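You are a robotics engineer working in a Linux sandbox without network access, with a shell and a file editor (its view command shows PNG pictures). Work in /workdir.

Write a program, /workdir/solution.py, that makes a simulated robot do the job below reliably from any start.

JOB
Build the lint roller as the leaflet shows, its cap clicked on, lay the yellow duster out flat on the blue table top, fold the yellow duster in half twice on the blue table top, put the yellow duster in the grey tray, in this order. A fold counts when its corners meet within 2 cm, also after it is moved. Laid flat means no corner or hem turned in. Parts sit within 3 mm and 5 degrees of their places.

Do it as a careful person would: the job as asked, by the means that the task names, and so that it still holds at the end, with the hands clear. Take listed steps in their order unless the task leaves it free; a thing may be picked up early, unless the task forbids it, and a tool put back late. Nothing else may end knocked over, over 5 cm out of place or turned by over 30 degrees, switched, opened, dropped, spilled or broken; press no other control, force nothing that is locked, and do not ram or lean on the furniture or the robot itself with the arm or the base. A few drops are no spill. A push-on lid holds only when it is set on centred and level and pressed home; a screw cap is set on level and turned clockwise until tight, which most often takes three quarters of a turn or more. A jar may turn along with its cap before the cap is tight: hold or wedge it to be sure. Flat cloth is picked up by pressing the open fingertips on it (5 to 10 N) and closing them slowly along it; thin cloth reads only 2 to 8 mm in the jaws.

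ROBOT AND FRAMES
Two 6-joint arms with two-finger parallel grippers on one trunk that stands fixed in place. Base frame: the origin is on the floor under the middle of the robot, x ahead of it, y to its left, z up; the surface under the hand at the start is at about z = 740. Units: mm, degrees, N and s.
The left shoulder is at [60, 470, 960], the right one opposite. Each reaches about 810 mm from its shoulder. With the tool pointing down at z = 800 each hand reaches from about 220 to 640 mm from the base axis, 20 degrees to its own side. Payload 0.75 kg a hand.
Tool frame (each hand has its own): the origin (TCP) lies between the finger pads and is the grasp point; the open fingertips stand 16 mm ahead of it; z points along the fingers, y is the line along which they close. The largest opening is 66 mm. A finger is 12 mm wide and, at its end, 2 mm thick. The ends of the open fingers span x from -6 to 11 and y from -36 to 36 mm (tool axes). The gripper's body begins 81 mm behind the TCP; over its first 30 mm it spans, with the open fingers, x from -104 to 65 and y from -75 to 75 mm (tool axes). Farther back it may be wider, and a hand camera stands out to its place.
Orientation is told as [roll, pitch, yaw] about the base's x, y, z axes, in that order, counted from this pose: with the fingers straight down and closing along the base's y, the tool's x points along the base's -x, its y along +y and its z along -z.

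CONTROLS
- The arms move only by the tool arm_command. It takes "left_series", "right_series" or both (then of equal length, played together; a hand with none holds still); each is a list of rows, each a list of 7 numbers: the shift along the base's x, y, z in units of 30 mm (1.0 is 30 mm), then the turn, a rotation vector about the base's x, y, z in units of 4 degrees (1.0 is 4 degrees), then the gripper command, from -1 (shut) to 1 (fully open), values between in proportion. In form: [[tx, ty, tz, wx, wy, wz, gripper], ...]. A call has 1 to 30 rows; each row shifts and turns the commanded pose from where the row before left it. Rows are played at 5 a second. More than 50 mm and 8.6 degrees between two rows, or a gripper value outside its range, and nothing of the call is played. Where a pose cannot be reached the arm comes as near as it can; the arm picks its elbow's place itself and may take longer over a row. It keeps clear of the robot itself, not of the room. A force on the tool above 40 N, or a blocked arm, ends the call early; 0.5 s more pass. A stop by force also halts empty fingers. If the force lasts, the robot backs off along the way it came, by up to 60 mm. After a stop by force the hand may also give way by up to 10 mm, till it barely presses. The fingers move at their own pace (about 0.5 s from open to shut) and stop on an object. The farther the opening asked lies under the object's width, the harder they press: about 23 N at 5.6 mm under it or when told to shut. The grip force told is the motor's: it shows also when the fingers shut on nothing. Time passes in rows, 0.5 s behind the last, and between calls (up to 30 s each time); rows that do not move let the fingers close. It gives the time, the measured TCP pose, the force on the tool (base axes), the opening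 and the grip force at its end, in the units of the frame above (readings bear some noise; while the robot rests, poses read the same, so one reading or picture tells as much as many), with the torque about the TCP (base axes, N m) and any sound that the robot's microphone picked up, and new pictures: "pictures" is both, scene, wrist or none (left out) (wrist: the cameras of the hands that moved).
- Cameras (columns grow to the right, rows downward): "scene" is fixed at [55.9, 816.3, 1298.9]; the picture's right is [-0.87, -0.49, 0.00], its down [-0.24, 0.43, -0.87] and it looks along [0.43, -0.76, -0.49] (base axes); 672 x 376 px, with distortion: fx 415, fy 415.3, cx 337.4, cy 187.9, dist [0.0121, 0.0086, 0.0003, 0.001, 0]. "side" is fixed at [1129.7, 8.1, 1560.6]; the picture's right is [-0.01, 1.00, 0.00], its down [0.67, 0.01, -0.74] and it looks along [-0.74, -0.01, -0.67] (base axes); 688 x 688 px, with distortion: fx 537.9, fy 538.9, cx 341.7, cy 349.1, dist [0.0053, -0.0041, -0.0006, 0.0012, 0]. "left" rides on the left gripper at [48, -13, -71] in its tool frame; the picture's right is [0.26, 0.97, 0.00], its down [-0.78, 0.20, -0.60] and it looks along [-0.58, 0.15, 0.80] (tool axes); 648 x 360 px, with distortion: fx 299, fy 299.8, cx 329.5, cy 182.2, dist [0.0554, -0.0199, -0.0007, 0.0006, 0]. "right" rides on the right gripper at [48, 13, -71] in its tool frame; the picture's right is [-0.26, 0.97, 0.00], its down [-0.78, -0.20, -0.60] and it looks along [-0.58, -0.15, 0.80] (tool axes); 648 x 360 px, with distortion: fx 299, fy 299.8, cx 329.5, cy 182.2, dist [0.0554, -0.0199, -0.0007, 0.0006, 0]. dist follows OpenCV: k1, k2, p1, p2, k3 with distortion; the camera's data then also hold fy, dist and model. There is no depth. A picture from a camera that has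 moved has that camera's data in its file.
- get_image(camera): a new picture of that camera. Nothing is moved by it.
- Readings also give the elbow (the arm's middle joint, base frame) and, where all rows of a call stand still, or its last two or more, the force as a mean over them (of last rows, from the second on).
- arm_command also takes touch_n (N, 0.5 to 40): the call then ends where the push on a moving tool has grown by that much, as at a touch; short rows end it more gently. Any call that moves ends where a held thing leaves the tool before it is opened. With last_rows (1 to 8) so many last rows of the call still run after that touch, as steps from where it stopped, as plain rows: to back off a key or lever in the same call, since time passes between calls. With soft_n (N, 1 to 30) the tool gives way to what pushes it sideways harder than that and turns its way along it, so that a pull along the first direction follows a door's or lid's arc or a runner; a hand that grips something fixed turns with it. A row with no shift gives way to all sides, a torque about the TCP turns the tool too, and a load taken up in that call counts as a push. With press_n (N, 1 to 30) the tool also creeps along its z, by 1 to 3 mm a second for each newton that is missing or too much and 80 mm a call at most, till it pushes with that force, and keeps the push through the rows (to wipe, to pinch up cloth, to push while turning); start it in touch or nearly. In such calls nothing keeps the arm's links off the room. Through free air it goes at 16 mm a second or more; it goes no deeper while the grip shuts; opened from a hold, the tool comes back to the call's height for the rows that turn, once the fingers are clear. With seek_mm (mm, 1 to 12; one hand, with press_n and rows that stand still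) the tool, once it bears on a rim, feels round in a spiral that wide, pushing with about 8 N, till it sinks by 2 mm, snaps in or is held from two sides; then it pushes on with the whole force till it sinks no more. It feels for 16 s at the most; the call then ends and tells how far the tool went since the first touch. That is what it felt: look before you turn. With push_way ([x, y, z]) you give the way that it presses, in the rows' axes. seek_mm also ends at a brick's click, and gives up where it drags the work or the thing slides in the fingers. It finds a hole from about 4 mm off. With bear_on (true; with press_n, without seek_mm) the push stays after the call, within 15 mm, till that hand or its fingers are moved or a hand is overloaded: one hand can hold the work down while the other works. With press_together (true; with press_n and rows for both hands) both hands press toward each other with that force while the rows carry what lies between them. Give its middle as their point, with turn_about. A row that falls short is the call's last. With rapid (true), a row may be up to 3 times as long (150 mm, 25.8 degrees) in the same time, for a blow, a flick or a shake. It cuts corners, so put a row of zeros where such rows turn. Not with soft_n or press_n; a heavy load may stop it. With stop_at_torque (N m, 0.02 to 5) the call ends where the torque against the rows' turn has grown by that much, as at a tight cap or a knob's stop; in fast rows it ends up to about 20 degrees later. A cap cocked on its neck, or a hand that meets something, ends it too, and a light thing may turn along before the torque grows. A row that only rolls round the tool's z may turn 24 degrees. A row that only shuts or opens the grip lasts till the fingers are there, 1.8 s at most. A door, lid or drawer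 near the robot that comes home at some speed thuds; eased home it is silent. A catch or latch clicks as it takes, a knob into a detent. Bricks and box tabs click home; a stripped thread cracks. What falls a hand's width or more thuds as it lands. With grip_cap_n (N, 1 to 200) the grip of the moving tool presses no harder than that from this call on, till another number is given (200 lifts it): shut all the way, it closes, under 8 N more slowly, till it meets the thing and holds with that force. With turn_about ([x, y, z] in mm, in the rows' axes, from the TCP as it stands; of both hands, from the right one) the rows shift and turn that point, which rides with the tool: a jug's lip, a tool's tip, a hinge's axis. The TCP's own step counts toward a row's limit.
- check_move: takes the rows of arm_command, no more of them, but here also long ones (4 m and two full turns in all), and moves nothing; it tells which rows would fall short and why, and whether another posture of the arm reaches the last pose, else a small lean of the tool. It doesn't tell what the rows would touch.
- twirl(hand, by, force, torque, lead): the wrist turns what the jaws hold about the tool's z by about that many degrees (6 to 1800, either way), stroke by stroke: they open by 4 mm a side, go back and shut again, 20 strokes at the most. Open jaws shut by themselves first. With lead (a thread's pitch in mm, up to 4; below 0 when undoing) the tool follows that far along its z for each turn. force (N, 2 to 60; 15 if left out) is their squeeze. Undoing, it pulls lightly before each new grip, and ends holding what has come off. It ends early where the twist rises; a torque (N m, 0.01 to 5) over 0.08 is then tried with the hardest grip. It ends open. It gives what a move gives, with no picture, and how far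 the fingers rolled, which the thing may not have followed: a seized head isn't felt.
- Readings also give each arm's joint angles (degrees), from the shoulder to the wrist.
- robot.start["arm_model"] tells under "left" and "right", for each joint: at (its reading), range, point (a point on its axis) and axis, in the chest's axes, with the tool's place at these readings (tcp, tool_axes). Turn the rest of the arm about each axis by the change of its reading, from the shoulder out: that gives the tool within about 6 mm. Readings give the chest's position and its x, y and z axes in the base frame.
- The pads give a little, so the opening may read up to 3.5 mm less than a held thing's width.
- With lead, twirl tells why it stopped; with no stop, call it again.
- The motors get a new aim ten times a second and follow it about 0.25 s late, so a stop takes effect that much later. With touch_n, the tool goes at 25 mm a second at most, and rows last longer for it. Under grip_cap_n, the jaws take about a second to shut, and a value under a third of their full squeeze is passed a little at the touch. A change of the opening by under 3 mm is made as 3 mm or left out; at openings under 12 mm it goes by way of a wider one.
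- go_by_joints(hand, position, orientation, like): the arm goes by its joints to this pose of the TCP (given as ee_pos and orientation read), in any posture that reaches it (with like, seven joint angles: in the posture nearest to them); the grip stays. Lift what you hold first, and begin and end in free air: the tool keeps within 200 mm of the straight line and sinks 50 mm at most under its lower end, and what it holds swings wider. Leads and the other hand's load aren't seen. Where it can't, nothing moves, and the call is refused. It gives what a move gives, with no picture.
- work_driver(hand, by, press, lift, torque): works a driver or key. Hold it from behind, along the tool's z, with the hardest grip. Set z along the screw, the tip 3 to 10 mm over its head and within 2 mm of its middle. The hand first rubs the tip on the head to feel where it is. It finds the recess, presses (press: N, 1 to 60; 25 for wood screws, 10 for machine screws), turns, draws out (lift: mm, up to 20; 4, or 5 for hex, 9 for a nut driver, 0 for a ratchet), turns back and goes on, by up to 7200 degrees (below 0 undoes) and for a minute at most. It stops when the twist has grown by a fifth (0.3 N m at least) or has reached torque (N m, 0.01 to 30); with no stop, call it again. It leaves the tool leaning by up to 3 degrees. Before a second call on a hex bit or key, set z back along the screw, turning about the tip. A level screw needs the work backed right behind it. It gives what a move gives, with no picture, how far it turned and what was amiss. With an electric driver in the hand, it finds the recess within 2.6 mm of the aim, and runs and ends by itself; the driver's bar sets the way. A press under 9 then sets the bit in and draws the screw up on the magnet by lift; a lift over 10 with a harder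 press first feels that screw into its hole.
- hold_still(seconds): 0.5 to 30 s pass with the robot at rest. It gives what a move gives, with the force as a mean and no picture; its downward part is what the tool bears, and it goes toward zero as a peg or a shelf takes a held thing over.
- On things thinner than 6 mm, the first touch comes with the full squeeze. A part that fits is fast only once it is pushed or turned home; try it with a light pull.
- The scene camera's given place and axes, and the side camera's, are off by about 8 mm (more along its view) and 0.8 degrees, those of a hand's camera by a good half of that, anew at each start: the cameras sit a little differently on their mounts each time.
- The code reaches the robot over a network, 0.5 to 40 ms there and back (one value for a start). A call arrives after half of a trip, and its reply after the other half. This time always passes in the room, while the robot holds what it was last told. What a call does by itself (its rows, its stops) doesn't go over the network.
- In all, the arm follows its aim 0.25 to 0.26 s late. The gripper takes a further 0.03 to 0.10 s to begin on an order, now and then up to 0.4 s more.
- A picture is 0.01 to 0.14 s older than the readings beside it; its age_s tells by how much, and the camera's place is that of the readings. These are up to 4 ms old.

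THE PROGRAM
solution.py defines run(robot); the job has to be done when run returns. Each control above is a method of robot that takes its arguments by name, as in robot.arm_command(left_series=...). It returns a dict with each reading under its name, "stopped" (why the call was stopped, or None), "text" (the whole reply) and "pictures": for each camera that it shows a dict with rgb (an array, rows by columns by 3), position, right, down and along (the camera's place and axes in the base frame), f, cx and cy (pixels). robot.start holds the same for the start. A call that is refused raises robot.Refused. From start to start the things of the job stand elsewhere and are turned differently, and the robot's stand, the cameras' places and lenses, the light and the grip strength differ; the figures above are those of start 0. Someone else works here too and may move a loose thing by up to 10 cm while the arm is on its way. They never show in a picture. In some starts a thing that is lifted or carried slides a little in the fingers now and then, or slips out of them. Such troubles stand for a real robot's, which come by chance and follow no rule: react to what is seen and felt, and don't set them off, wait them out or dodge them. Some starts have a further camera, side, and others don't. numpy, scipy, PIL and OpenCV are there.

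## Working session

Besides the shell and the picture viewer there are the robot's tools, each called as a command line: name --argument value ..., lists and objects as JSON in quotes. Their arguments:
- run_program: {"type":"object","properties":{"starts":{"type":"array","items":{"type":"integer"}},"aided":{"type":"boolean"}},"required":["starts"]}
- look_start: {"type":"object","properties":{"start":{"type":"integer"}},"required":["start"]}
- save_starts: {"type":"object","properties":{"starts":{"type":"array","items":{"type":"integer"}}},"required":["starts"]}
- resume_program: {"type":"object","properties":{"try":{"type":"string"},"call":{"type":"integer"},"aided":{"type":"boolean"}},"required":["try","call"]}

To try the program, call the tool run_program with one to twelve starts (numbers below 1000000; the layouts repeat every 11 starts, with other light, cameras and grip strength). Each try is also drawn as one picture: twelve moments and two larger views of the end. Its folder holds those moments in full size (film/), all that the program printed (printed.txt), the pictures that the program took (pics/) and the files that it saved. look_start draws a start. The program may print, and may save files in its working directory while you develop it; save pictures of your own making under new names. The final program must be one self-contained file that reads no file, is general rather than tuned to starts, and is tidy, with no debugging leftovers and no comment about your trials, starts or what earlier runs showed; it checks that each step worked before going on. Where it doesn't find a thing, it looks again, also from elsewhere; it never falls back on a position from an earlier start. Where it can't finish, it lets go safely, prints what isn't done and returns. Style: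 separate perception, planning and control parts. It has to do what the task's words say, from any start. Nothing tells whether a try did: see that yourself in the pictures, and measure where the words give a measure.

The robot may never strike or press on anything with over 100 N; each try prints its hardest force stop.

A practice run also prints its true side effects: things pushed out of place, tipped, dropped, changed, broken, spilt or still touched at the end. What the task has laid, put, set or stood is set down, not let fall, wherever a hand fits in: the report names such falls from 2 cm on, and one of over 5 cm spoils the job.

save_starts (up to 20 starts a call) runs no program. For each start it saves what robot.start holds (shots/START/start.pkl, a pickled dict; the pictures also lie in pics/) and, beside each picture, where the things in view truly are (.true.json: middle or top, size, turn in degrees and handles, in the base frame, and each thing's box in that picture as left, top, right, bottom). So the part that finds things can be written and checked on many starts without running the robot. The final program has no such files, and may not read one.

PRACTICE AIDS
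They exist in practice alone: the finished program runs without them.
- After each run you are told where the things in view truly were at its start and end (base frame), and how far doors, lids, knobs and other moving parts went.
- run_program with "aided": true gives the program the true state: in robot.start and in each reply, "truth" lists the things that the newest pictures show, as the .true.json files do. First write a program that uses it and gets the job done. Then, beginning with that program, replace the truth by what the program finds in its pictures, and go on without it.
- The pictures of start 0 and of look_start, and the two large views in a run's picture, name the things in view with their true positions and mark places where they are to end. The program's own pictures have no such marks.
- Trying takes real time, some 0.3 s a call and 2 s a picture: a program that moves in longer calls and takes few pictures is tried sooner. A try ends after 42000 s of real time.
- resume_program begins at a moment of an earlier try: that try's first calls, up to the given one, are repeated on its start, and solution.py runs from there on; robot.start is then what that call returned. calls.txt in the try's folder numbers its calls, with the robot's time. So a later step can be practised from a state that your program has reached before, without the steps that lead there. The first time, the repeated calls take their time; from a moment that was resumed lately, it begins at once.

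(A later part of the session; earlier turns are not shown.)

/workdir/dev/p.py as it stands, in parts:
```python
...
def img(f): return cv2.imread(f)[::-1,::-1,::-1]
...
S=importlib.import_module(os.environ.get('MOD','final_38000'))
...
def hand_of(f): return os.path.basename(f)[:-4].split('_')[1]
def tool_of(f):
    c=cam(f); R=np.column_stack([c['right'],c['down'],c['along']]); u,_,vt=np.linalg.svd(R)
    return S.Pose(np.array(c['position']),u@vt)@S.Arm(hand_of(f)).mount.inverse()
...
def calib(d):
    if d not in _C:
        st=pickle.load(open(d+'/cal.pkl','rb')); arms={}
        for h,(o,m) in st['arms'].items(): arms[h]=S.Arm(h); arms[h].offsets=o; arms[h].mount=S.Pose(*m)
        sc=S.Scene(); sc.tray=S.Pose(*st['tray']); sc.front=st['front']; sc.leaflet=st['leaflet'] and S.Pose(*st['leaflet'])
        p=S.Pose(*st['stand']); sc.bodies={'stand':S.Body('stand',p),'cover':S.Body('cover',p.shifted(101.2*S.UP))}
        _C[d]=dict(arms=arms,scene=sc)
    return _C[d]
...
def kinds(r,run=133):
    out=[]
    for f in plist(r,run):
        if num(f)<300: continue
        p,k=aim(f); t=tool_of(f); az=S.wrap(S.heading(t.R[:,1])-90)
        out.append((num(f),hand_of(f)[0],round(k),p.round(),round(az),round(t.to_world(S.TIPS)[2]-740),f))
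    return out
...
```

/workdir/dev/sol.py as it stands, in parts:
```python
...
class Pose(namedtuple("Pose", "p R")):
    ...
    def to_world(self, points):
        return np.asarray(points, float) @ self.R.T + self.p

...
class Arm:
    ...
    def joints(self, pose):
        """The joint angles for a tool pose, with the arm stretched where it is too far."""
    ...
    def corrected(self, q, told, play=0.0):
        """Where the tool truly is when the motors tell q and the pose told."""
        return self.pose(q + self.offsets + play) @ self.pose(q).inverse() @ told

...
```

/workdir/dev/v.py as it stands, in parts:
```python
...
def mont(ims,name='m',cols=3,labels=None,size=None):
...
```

View /workdir/view/m.png

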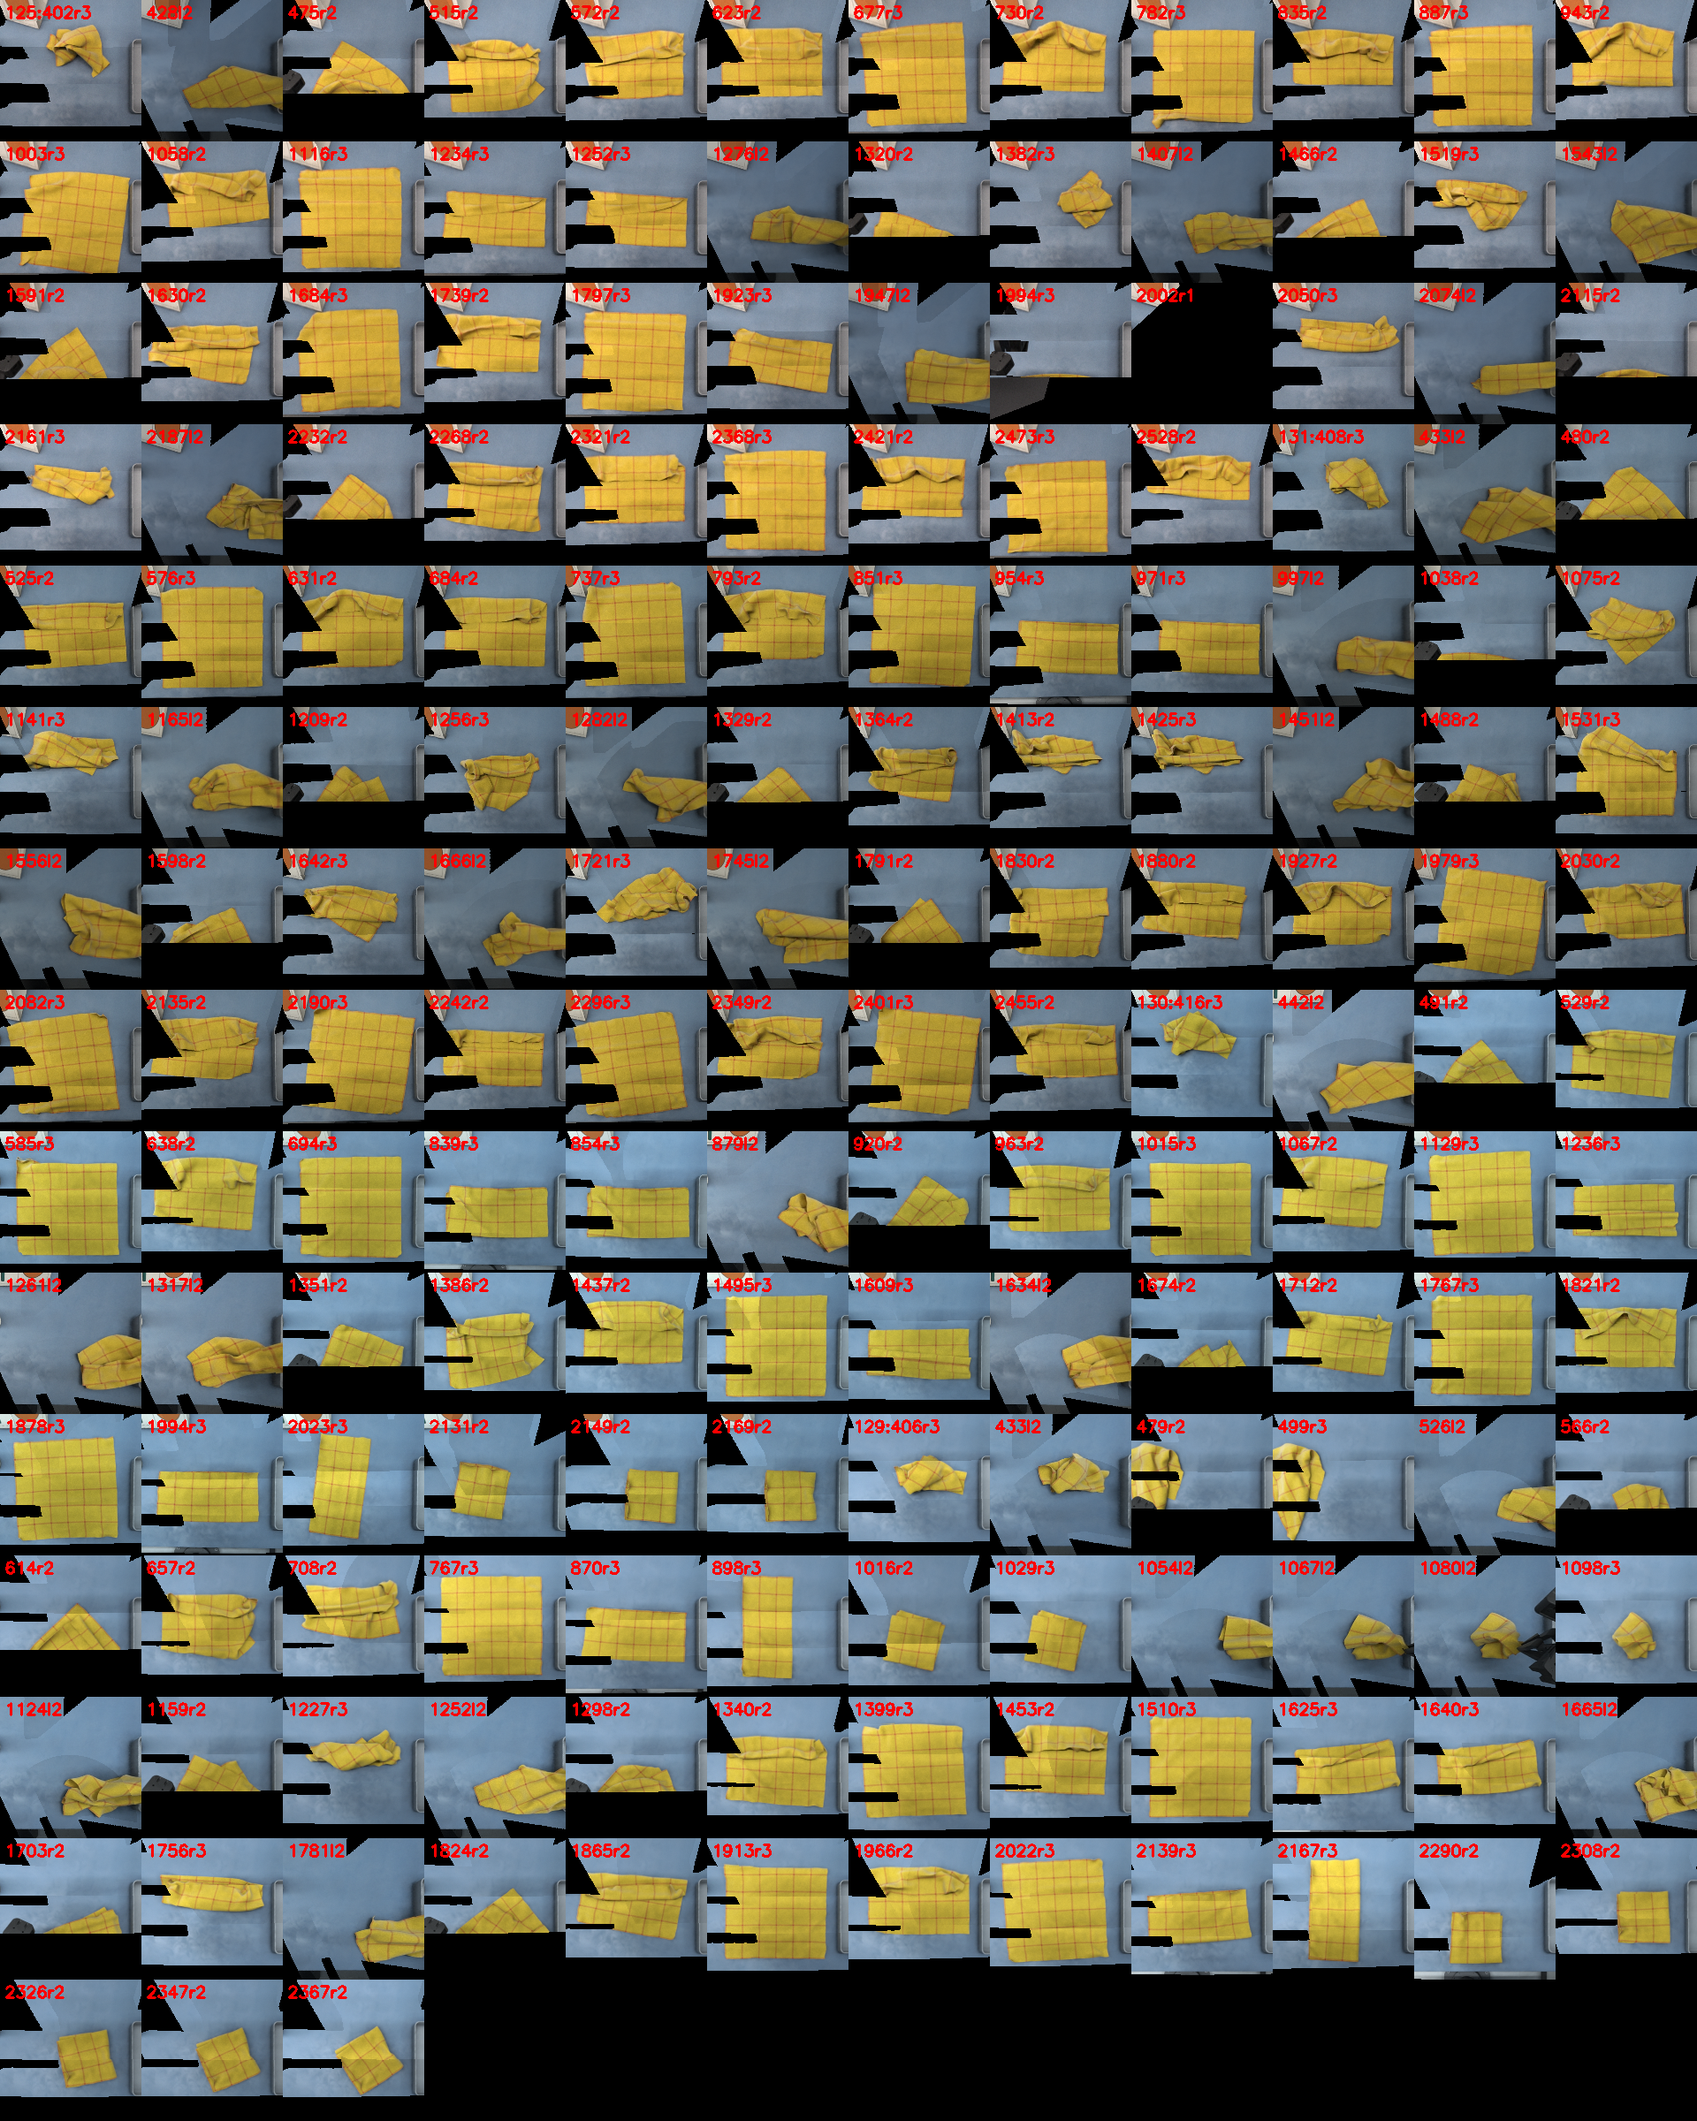

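```bash
cd /workdir && cat > /tmp/m3.py <<'EOF'
import sys; sys.path.insert(0,'/workdir/dev')
from p import *
def tips(f):
    a=calib(os.path.dirname(os.path.dirname(f)))['arms'][hand_of(f)]; t=tool_of(f); return a.corrected(a.joints(t),t).to_world(S.TIPS)
ims=[];lab=[]
for r,lo,hi in ((125,1116,1234),(125,1797,1923),(131,851,954),(130,694,839),(130,1129,1236),(130,1495,1609),(129,1510,1625)):
    K=[k for k in kinds(r) if lo+12<k[0]<hi]
    low=[k for k in K if k[5]<35]
    print(r,' '.join(f'{k[0]}{k[1]}{tips(k[-1]).round().astype(int)-[0,0,740]}' for k in low))
    row=[(img(k[-1]),f'{r} {k[0]}{k[1]}') for k in [low[1],low[3]]+low[4:]]
    row+=[(0*row[0][0],'')]*(8-len(row))
    ims+=[a[60:,124:524] for a,b in row[:8]]; lab+=[b for a,b in row[:8]]
mont(ims,'m',8,lab,(240,180))
EOF
python3 /tmp/m3.py
```

```text
125 1146r[ 295 -163    2] 1154r[ 312 -163   10] 1162l[286 149   2] 1170l[300 145  11] 1185l[449 141  10] 1186r[ 432 -174    8] 1200l[450 142  11] 1201r[ 429 -171   10]
125 1821r[ 284 -155    2] 1829r[ 301 -155    9] 1837l[273 148   2] 1845l[287 146  10] 1859l[441 133  11] 1860r[ 422 -181   11] 1874l[463 134  10] 1875r[ 423 -178   11]
131 876r[ 296 -214    3] 884r[ 311 -216   10] 895l[297  99   2] 904l[313 100   9] 918l[444  72  12] 919r[ 416 -239   11]
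130 726r[ 288 -260    2] 735r[ 305 -262   10] 748l[286  36   3] 756l[300  32   7] 770l[422  50   8] 771r[ 438 -268   12] 786l[420  44  12] 787r[ 446 -270   10] 801l[415  40  11] 802r[ 446 -273   10]
130 1152r[ 300 -264    2] 1160r[ 317 -265    8] 1162l[276  55  34] 1168l[273  46   2] 1176l[289  43   7] 1191l[437  53   7] 1192r[ 447 -265   11] 1206l[447  50  11] 1207r[ 430 -266   12] 1221l[451  53   5] 1222r[ 451 -264   10]
130 1522r[ 285 -258    2] 1530r[ 300 -260    9] 1541l[276  48   2] 1549l[288  48   8] 1564l[435  47   8] 1565r[ 441 -270   11] 1579l[418  45  10] 1580r[ 445 -270   10] 1594l[447  44  11] 1595r[ 447 -272   11]
129 1538r[ 287 -246    3] 1546r[ 304 -246   10] 1554l[277  51   1] 1562l[291  50   8] 1576l[444  43  12] 1577r[ 442 -267   11] 1591l[440  42   8] 1592r[ 443 -268   11]
```

View /workdir/view/m.png

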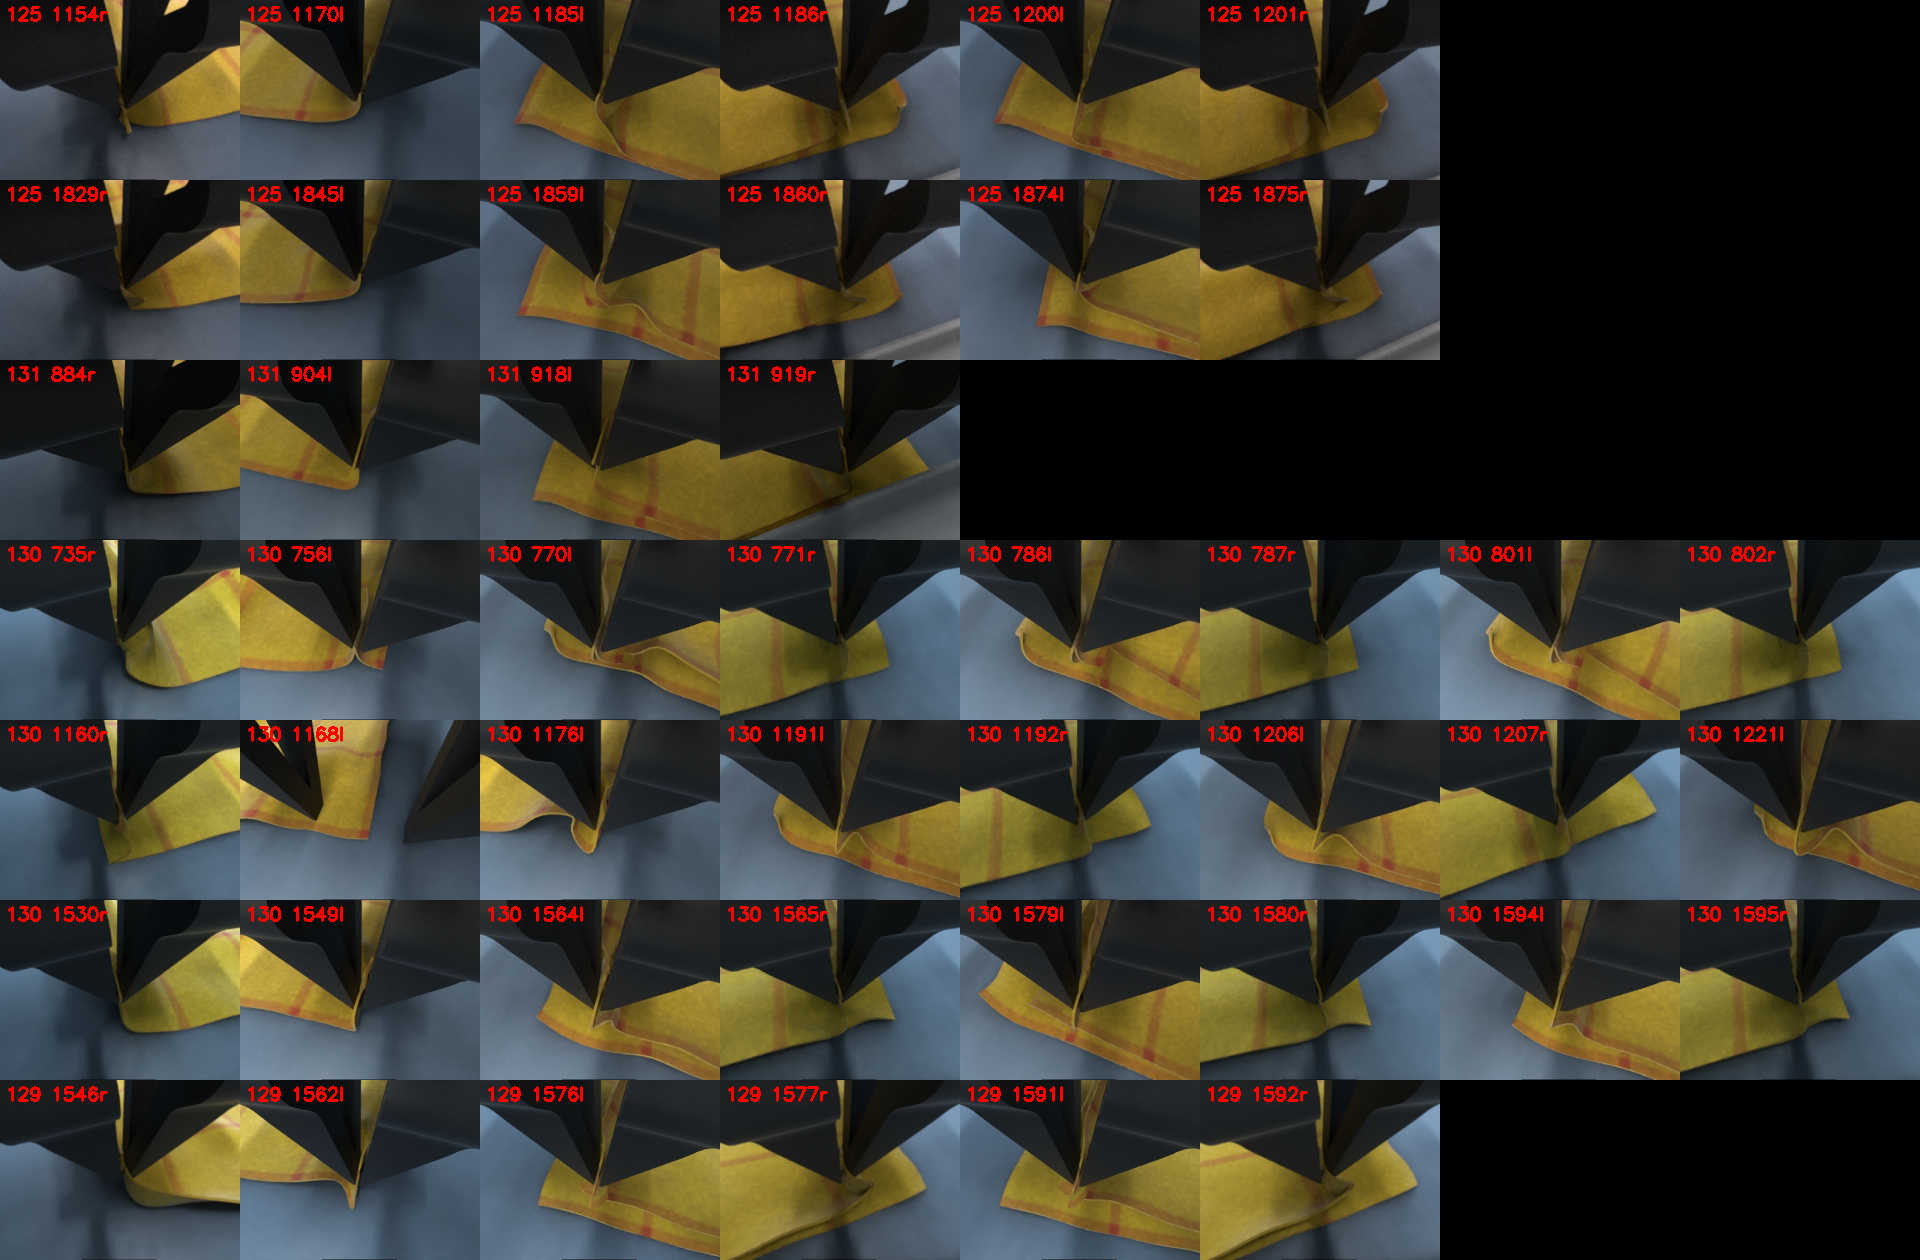

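```bash
cd /workdir && cat > /tmp/m3.py <<'EOF'
import sys; sys.path.insert(0,'/workdir/dev')
from p import *
ims=[];lab=[]
for r,lo,hi in ((125,1837,1874),(130,1541,1579),(129,1554,1591)):
    K=[k for k in kinds(r) if lo<=k[0]<=hi and k[1]=='l']
    low=[k for k in K if k[5]<35]; hi_=[k for k in K if k[5]>35]
    for k in (low[0],low[1],hi_[0],hi_[2],low[2],low[3]):
        im=img(k[-1])[80:360,184:464]; ims.append((255*(im/255.)**0.7).astype(np.uint8)); lab.append(f'{r} {k[0]} h{k[5]}')
mont(ims,'m',6,lab,(320,320))
EOF
python3 /tmp/m3.py
```

```text
(no output)
```

View /workdir/view/m.png

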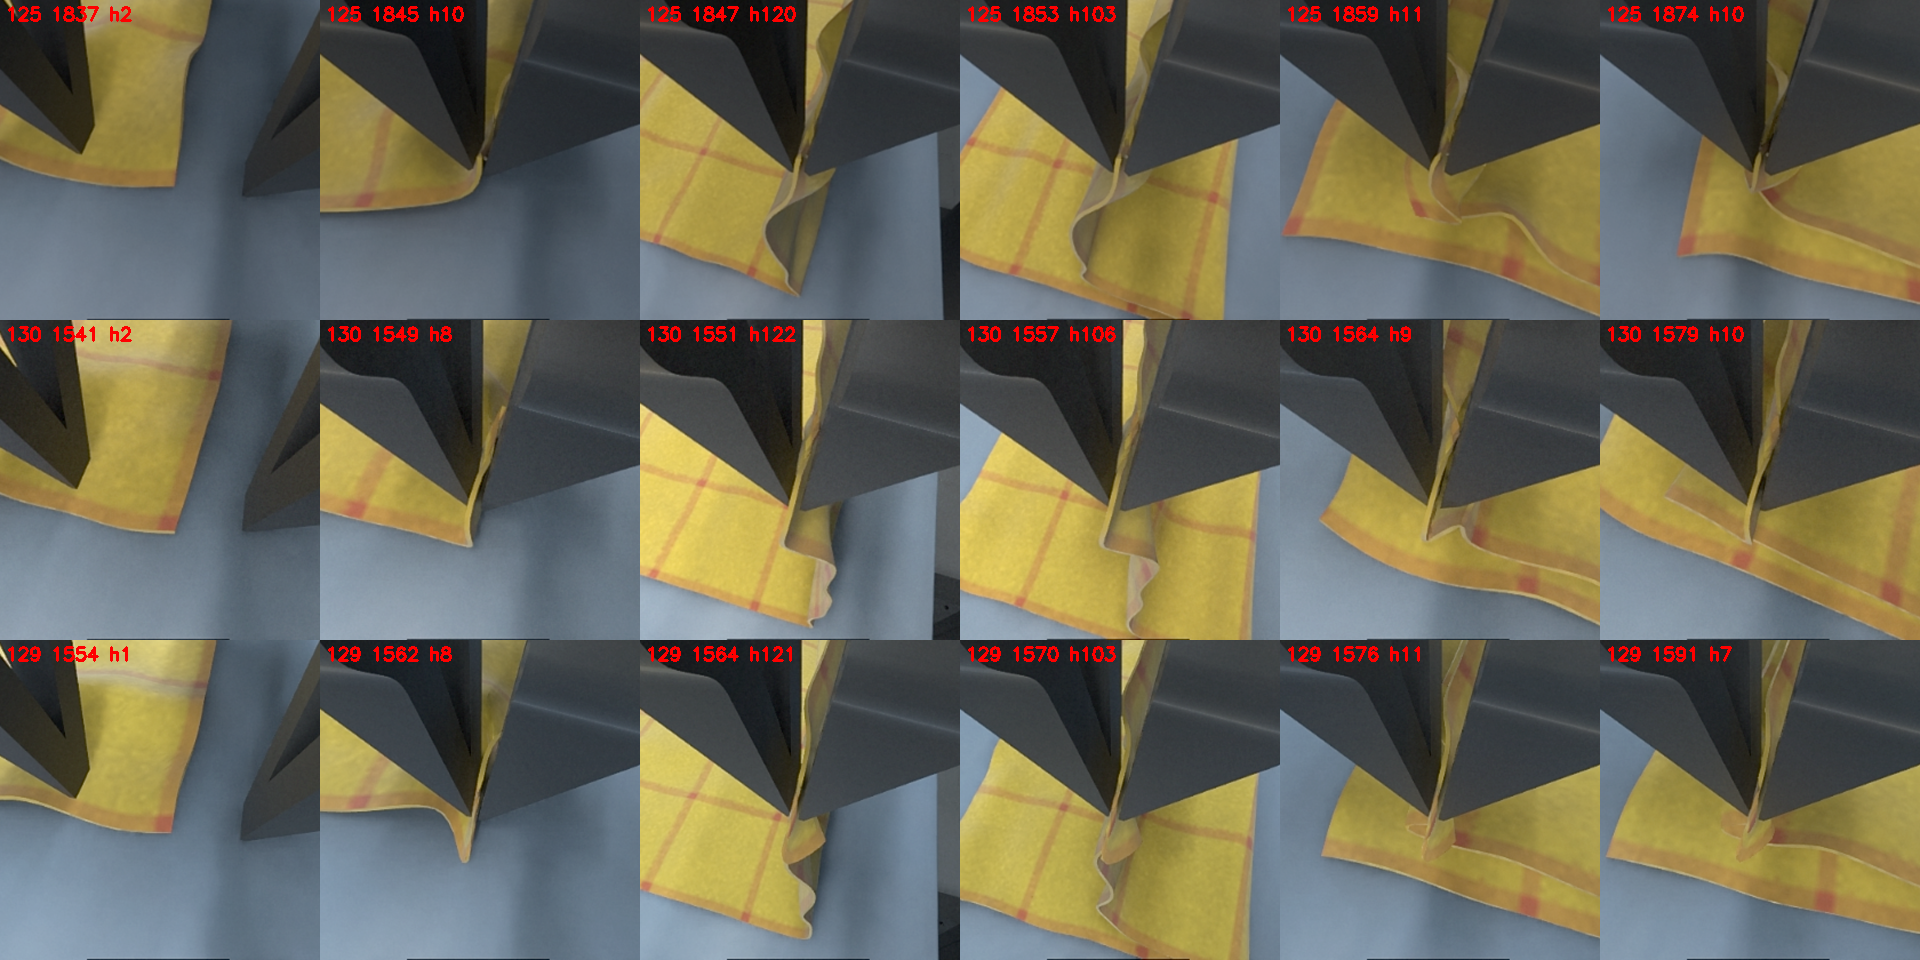

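```bash
cd /workdir; ls; grep -n "TIME_LIMIT" solution.py src/*.py; wc -l src/*.py solution.py
```

```text
build.py
dev
final_38000.py
lay.sh
mk.sh
pics
runs
shots
solution.py
src
src_bak_020
src_bak_023
src_bak_036
src_bak_049
src_bak_066
src_bak_067
src_bak_073
src_bak_081
src_bak_087
src_bak_095
src_bak_104
src_bak_107
src_bak_110
src_bak_113
src_bak_118
src_bak_121
src_bak_122
src_bak_123
src_bak_130
src_bak_131
start0
tools_mont.py
view
solution.py:1420:TIME_LIMIT = 12400
solution.py:1440:        self.deadline = time.time() + TIME_LIMIT
src/f_control.py:8:TIME_LIMIT = 38000
src/f_control.py:28:        self.deadline = time.time() + TIME_LIMIT
   240 src/a_geometry.py
   388 src/b_vision.py
   110 src/c_scene.py
   143 src/d_cloth.py
   544 src/e_planning.py
   126 src/f_control.py
    77 src/g_survey.py
   327 src/h_roller.py
   429 src/i_duster.py
   258 src/j_folding.py
  2559 solution.py
  5201 total
```

```bash
cd /workdir; cat src/j_folding.py
```

```text
# ======================================================================================
# The job: folding the duster and putting it away
# ======================================================================================

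# The way on which a carried edge comes down: how far short of its place, and how high.
LANDING = [(-105, 124), (-69, 104), (-33, 64), (-15, 36), (0, SWEEP_HEIGHT)]
# The outer one of the carried layers is to end this far short of the far edge, since the inner one ends ahead of it.
LAGS = {1: 0, 2: 2}
# How far within the outline the hem of one of two or of four layers may lie.
STRAYS = {2: 14, 4: 19}
# With less time than this left, a fold that is not quite even is kept rather than begun anew.
TIME_FOR_DUSTER = 3600


def look_at_rectangle(rig, centre, size, z=CLOTH_Z):
    """The corners of the duster, which has to lie near a place as a rectangle of a given length and width."""
    aheads = (-130, 0, 130) if size[0] > 200 else (-70, 70)
    cloth = look_over(rig, "right", [centre + [ahead, 0] for ahead in aheads], 15, z)
    corners = cloth.corners()
    errors = np.sort(sides_of(corners))[::-1] - np.repeat(size, 2)
    c=duster(rig,tag=f'RECT {size} sides {sides_of(corners)} faults {np.array(rim_faults(cloth,corners))}'); note('GAPS',np.sort(norm(c[:,None,:2]-c[None,:,:2])[np.triu_indices(4,1)]).round()) #D
    if errors.max() > 22 or errors.min() < -13:
        raise Setback(f"the duster doesn't lie as a rectangle of {size[0]:.0f} by {size[1]:.0f} mm")
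    return corners


def check_layers(rig, corners, way, layers):
    """Look closely whether all layers meet at that corner of the folded duster which lies farthest along a way."""
    corner, ways = corner_of(corners, way)
    for view in gaze(rig, "right", [corner + 28 * sum(ways) + [-22, 7]], 230, 15):
        seen = find_corner(view, corner, ways, CLOTH_Z + layers)
        fault = unevenness(view, corner if seen is None else seen, ways, STRAYS[layers], CLOTH_Z + layers)
        note('=CHECK',layers,round(1000*fault),corner,seen); gaps(rig,'check') #D
        if fault > 0.025 and rig.time_left() > TIME_FOR_DUSTER:
            raise Setback(f"the corners of the duster's {layers} layers don't meet")


def see_far_edge(rig, ends):
    """Where the cameras show the ends of the edge that lies ahead of the hands, given roughly; or None."""
    way, across = toward(line_through(ends).angle - 90), toward(line_through(ends).angle)
    seen = {hand: find_corner(rig.look(hand), ends[hand], (-way, -side * across)) for hand, side in SIDES.items()}
    note('  far corner',*ends.values(),'->',*seen.values()) #D
    shifts = [seen[hand] - ends[hand] for hand in HANDS if seen[hand] is not None]
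    return {hand: ends[hand] + shifts[0] if seen[hand] is None else seen[hand] for hand in HANDS} if shifts else None


def land(rig, ends, flaps, margins, span):
    """Bring the carried edge down toward the far edge, whose ends are roughly known. Returns them as seen."""
    seen = None
    for step in LANDING + LANDING[-1:]:
        if rig.tips("left")[2] > TABLE_Z + 85:
            seen = see_far_edge(rig, seen or ends) or seen
        elif seen is None:
            raise Setback("the duster's far edge doesn't show")
        goal = landing_line(seen or ends, flaps, margins, span)
        rig.lead(goal.stops(toward(goal.angle - 90), [step]), 8, rest=0)
    duster(rig,tag=f'landed {rig.tips("left")} {rig.tips("right")} {goal.end("left")} {goal.end("right")}') #D
    check_hold(rig)
    return seen


def lay_on(rig, ends, flaps, margins, span, layers):
    """Land the carried edge until the red line behind the fingers shows that it will meet the far edge. Returns that edge."""
    expected = {hand: LINE_SPACING - flaps[hand] + np.arange(-19, 19.1, 0.5) for hand in HANDS}
    for tolerance in (5, 6.5, 8):
        ends = land(rig, ends, flaps, margins, span)
        way, misses = toward(line_through(ends).angle - 90), []
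        for hand in HANDS:
            red = find_line(rig.look(hand), rig.tips(hand)[:2], -way, expected[hand], CLOTH_Z + 4 * layers)
            note('  =RED',hand,red,LAST[0],'flap',round(flaps[hand],1),'miss',None if red is None else round(LINE_SPACING-red-(ends[hand]-rig.tips(hand)[:2])@way,1),'lat') #D
            if red is not None:
                flaps = {**flaps, hand: LINE_SPACING - red + LAGS[layers]}
            misses.append(flaps[hand] - (ends[hand] - rig.tips(hand)[:2]) @ way)
        if np.abs(misses).max() < tolerance:
            return line_through(ends)
        rig.lead(line_between(rig).stops(way, LANDING[::-1]), 10)
    raise Setback("the duster's edges don't meet")


def iron(rig, stops, way):
    """Stroke the cloth flat along a way: one fingertip of each hand holds it while the other slides off its edge."""
    poses = {hand: tips_at(place.p, heeled(way, 3) @ place.R) for hand, place in stops.items()}
    rig.move_all({hand: pose.shifted(45 * UP) for hand, pose in poses.items()}, rest=3, opening=SHUT)
    touch_down(rig, poses)
    rig.move_all({hand: rig.pose(hand).shifted(at_height(25 * way, 0)) for hand in stops}, 2,
                 rest=0, opening=50, gradually=True, **PRESS)
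    note(f'  ironed {[rig.tips(h) for h in stops]}') #D
    unload(rig, stops, PRESS)
    bring_to_height(rig, stops, 60)
    gaps(rig,'=IRON') #D


def fold(rig, centre, layers):
    """Carry the near edge of the duster over onto its far edge. Returns the middle of the folded duster."""
    corners = look_at_rectangle(rig, centre, (CLOTH_SIZE, CLOTH_SIZE / layers))
    line, flaps, margins = take_edge(rig, end_of(corners, -side_along(corners, toward(0))), layers)
    # The duster is first drawn toward the robot, which brings its far edge within easy reach.
    way = toward(line.angle - 90)
    height, _ = plan_draw_back(rig.scene, rig.arms, line, way)
    back, far = ((x - line.centre[0]) / way[0] for x in (DRAW_BACK, FAR_EDGES[height]))
    rig.lead(line.stops(way, [(0, 45), (-15, 110), (back, height), (far - 205, 122)]), 12)
    check_hold(rig)
    line = line._replace(span=min(line.span, line_between(rig).span + 1))
    ends = {hand: line.end(hand) + (far - 10) * way + side * margins[hand] * toward(line.angle) for hand, side in SIDES.items()}
    checkpoint(rig,f'upright{layers}'); note(line,flaps,margins,ends,height); duster(rig,tag='upright') #D
    edge = lay_on(rig, ends, {hand: (flaps[hand] or FLAPS[layers]) + 4 for hand in HANDS}, margins, line.span, layers)
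    way = toward(edge.angle - 90)
    sweep_off(rig, HANDS, way, 46, 20)
    gaps(rig,'=SWEPT') #D
    for inset in (12, 24):
        stops = edge._replace(span=edge.span - 2 * inset).stops(way, [(-42, 3)])
        iron(rig, {hand: stops[hand][0] for hand in HANDS}, way)
    park(rig)
    return edge.centre - CLOTH_SIZE / 4 * way


def turn_strip(rig, centre):
    """Slide the once folded duster round on the table until it points away from the robot. Returns its middle."""
    corners = look_at_rectangle(rig, centre, (CLOTH_SIZE, CLOTH_SIZE / 2))
    for side in SIDES.values():
        check_layers(rig, corners, toward(45 * side), 2)
    plan = plan_turn(rig.scene, rig.arms, Line(corners.mean(0), heading(side_along(corners, toward(90))), CLOTH_SIZE))
    if plan is None:
        raise Setback("there is no room to turn the duster")
    centre, stops = plan
    note('turn to',centre,round(LAST[0])) #D
    poses = {hand: within_reach(rig.arms[hand], *stops[hand][0]) for hand in HANDS}
    for hand in HANDS:
        rig.travel(hand, backed_off(poses[hand], 42), opening=SHUT)
    touch_down(rig, poses)
    rig.lead({hand: stops[hand][1:] for hand in HANDS}, 6, rest=0, **PRESS)
    duster(rig,tag='turned') #D
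    unload(rig, HANDS, PRESS)
    bring_to_height(rig, HANDS, 45)
    park(rig, HANDS[::-1])
    return centre


def slide(rig, stops):
    """Press on the folded duster with both fingertips of the right hand, and lead them through some stops."""
    pose = tips_at(*stops[0])
    rig.travel("right", backed_off(pose, 50), opening=OPEN)
    touch_down(rig, {"right": pose}, 14)
    for rest_of_way in (stops[1:], stops[-1:]):
        rig.lead({"right": rest_of_way}, 5, rest=0, **PRESS)
    rig.look('right',**PRESS); note('  corner slid',rig.tips('right'),stops[-1].p); gaps(rig,'slid') #D
    unload(rig, ["right"], PRESS)
    bring_to_height(rig, ["right"], 60)


def look_at_packet(rig, centre, floor=TABLE_Z):
    """The corners of the twice folded duster."""
    return look_at_rectangle(rig, centre, (CLOTH_SIZE / 2,) * 2, floor + 7)


def turn_packet(rig, centre, goal, way):
    """Slide the folded duster to a place, and turn it so that its last fold, which faces the robot, faces a given way."""
    corners = look_at_packet(rig, centre)
    check_layers(rig, corners, toward(45), 4)
    centre, turn = corners.mean(0), wrap(heading(way) - heading(side_along(corners, toward(180))))
    slide(rig, [stop(*centre + share * (goal - centre), TABLE_Z + 5, 20 + (share - 0.5) * turn) for share in np.linspace(0, 1, 5)])


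def take_packet(rig, centre, way):
    """Take the folded duster by its last fold, which faces a given way and holds all its layers."""
    for least in (4.6, 4.2, 3.8, 2.0, 2.0):
        corners = look_at_packet(rig, centre)
        inward = unit(side_along(corners, -way))
        pose = stance_at(rig, "right", corners[np.argsort(corners @ inward)[:2]].mean(0), inward, 4, heading(inward) - 90)
        rig.travel("right", pose.shifted(50 * UP), opening=EDGE_OPENINGS[4])
        touch_down(rig, {"right": pose}, 16)
        level(rig, "right")
        rig.look('right',**FIRM_PRESS) #D
        gather(rig, {"right": scooping(rig.pose("right"), inward, 4)}, FIRM_PRESS)
        rig.look('right'); gaps(rig,f'scooped {rig.width("right")}') #D
        # A thin grip holds only the outer layer, and would draw it off the others.
        if least < rig.width("right") < 20:
            return
        release(rig, ["right"])
    raise Setback("the folded duster can't be picked up")


def square_up(rig, way):
    """Slide the folded duster, corners first, along a way into the tray's corner, whose walls push its layers even."""
    middle = rig.scene.tray.p[:2]
    corners = look_at_packet(rig, middle, TRAY_FLOOR)
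    note('INTRAY',(corners-middle).round().tolist()); gaps(rig,'=IN') #D
    if not rig.scene.in_tray(corners, 0):
        raise Setback("the duster doesn't lie within the tray")
    slide(rig, squaring(corners, middle, way))
    cloth = look_over(rig, "right", [middle + [ahead, 30] for ahead in (-70, 40)], 15, TRAY_FLOOR + 12)
    note('  corner area',cloth.area/175**2,np.abs(cloth.rim-middle).max(0)); closeup(rig,'=END') #D
    if not rig.scene.in_tray(cloth.rim, -15):
        raise Setback("the duster doesn't lie within the tray")


def put_in_tray(rig, centre):
    """Draw the folded duster in over the tray's wall; the less it is bent on its way, the less its layers shift."""
    locate_tray(rig)
    middle, (ahead, left) = rig.scene.tray.p[:2], rig.scene.tray.R[:2, :2].T
    turn_packet(rig, centre, middle + 275 * left, -left)
    take_packet(rig, middle + 275 * left, -left)
    first, last = rig.tips("right")[:2], middle - (CLOTH_SIZE / 4 - FLAPS[4] + 12) * left
    rig.lead({"right": [stop(*place, TABLE_Z + height, heading(ahead)) for place, height in (
        (first - 12 * left, 25), (first - 40 * left, 49), (last + 110 * left, 46), (last + 60 * left, 37), (last, 20))]}, 10)
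    check_hold(rig, ["right"])
    gaps(rig,'in') #D
    release(rig, ["right"])
    square_up(rig, unit(left - ahead))


# ======================================================================================
# The job as a whole
# ======================================================================================

STEPS = ("build the lint roller", "lay the duster out flat", "fold the duster twice", "put the duster in the tray")


def do_job(rig):
    """Does the job, and yields from time to time how many of its steps stand done."""
    survey(rig)
    checkpoint(rig,'survey') #D
    build_roller(rig)
    for _ in range(20):
        yield 1
        try:
            locate_tray(rig)
            centre = Spreading(rig).run()
            checkpoint(rig,'flat'); note(centre) #D
            yield 2
            centre = fold(rig, centre, 1)
            checkpoint(rig,'fold1'); note(centre) #D
            centre = turn_strip(rig, centre)
            checkpoint(rig,'turned'); note(centre) #D
            centre = fold(rig, centre, 2)
            checkpoint(rig,'fold2'); note(centre) #D
            yield 3
            put_in_tray(rig, centre)
            yield 4
            return
        except Setback as setback:
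            print(f"Spreading the duster anew: {setback}.")
            clear_hands(rig)
    raise Failure("the duster keeps going astray")


def run(robot):
    rig, done = Rig(robot), 0
    try:
        for done in do_job(rig):
            continue
    except (Failure, Setback, robot.Refused) as reason:
        print(f"Giving up: {reason}. Not done: {'; '.join(STEPS[done:])}.")
    if rig.held[BUILDER] is not None:
        let_go(rig)
    clear_hands(rig)
```

```bash
cd /workdir; cp solution.py final_12400.py; ls runs | tail -14; cat > solution.py <<'E'
def run(robot):
    print("ok")
E
```

```text
132_start79
132_start95
133_start124
133_start125
133_start126
133_start127
133_start128
133_start129
133_start130
133_start131
133_start132
133_start133
133_start134
133_start135
```

resume_program --try "133_start124" --call 1

```text
start 124: the program ran to its end; ended at 2 s after 0 calls; force stops 0; side effects: none; picture: runs/134_start124/film.png
truly, at the start (base frame, mm): roller drum middle [322.0, 168.0, 784.0], turned -48.0 degrees; bearing ring middle [306.0, 338.0, 746.0], turned -147.0 degrees; fresh lint roll middle [402.0, 222.0, 790.0], turned 15.0 degrees; roller cover middle [610.0, 371.0, 802.0], turned -35.0 degrees; roller end cap middle [212.0, 192.0, 749.0], turned 137.0 degrees; yellow duster middle [517.0, -117.0, 762.0], its own corners [[605.0, -31.0, 768.0], [506.0, -91.0, 741.0], [398.0, -151.0, 741.0], [585.0, -128.0, 768.0]], 20% lying open; blue table top top [560.0, -45.0, 740.0], turned -90.0 degrees; tray top [390.0, -390.0, 744.0], turned -90.0 degrees; lint roller handle middle [490.0, 225.0, 849.0], turned -90.0 degrees
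truly, at the end (base frame, mm): roller drum middle [322.0, 168.0, 784.0], turned -48.0 degrees; bearing ring middle [306.0, 338.0, 746.0], turned -147.0 degrees; fresh lint roll middle [402.0, 222.0, 790.0], turned 15.0 degrees; roller cover middle [610.0, 371.0, 802.0], turned -35.0 degrees; roller end cap middle [212.0, 192.0, 749.0], turned 137.0 degrees; yellow duster middle [517.0, -117.0, 762.0], its own corners [[605.0, -31.0, 768.0], [506.0, -91.0, 741.0], [398.0, -151.0, 741.0], [585.0, -128.0, 768.0]], 20% lying open; blue table top top [560.0, -45.0, 740.0], turned -90.0 degrees; tray top [390.0, -390.0, 744.0], turned -90.0 degrees; lint roller handle middle [490.0, 225.0, 849.0], turned -90.0 degrees; grey tray middle [390.0, -390.0, 755.0], turned -90.0 degrees
ok
```

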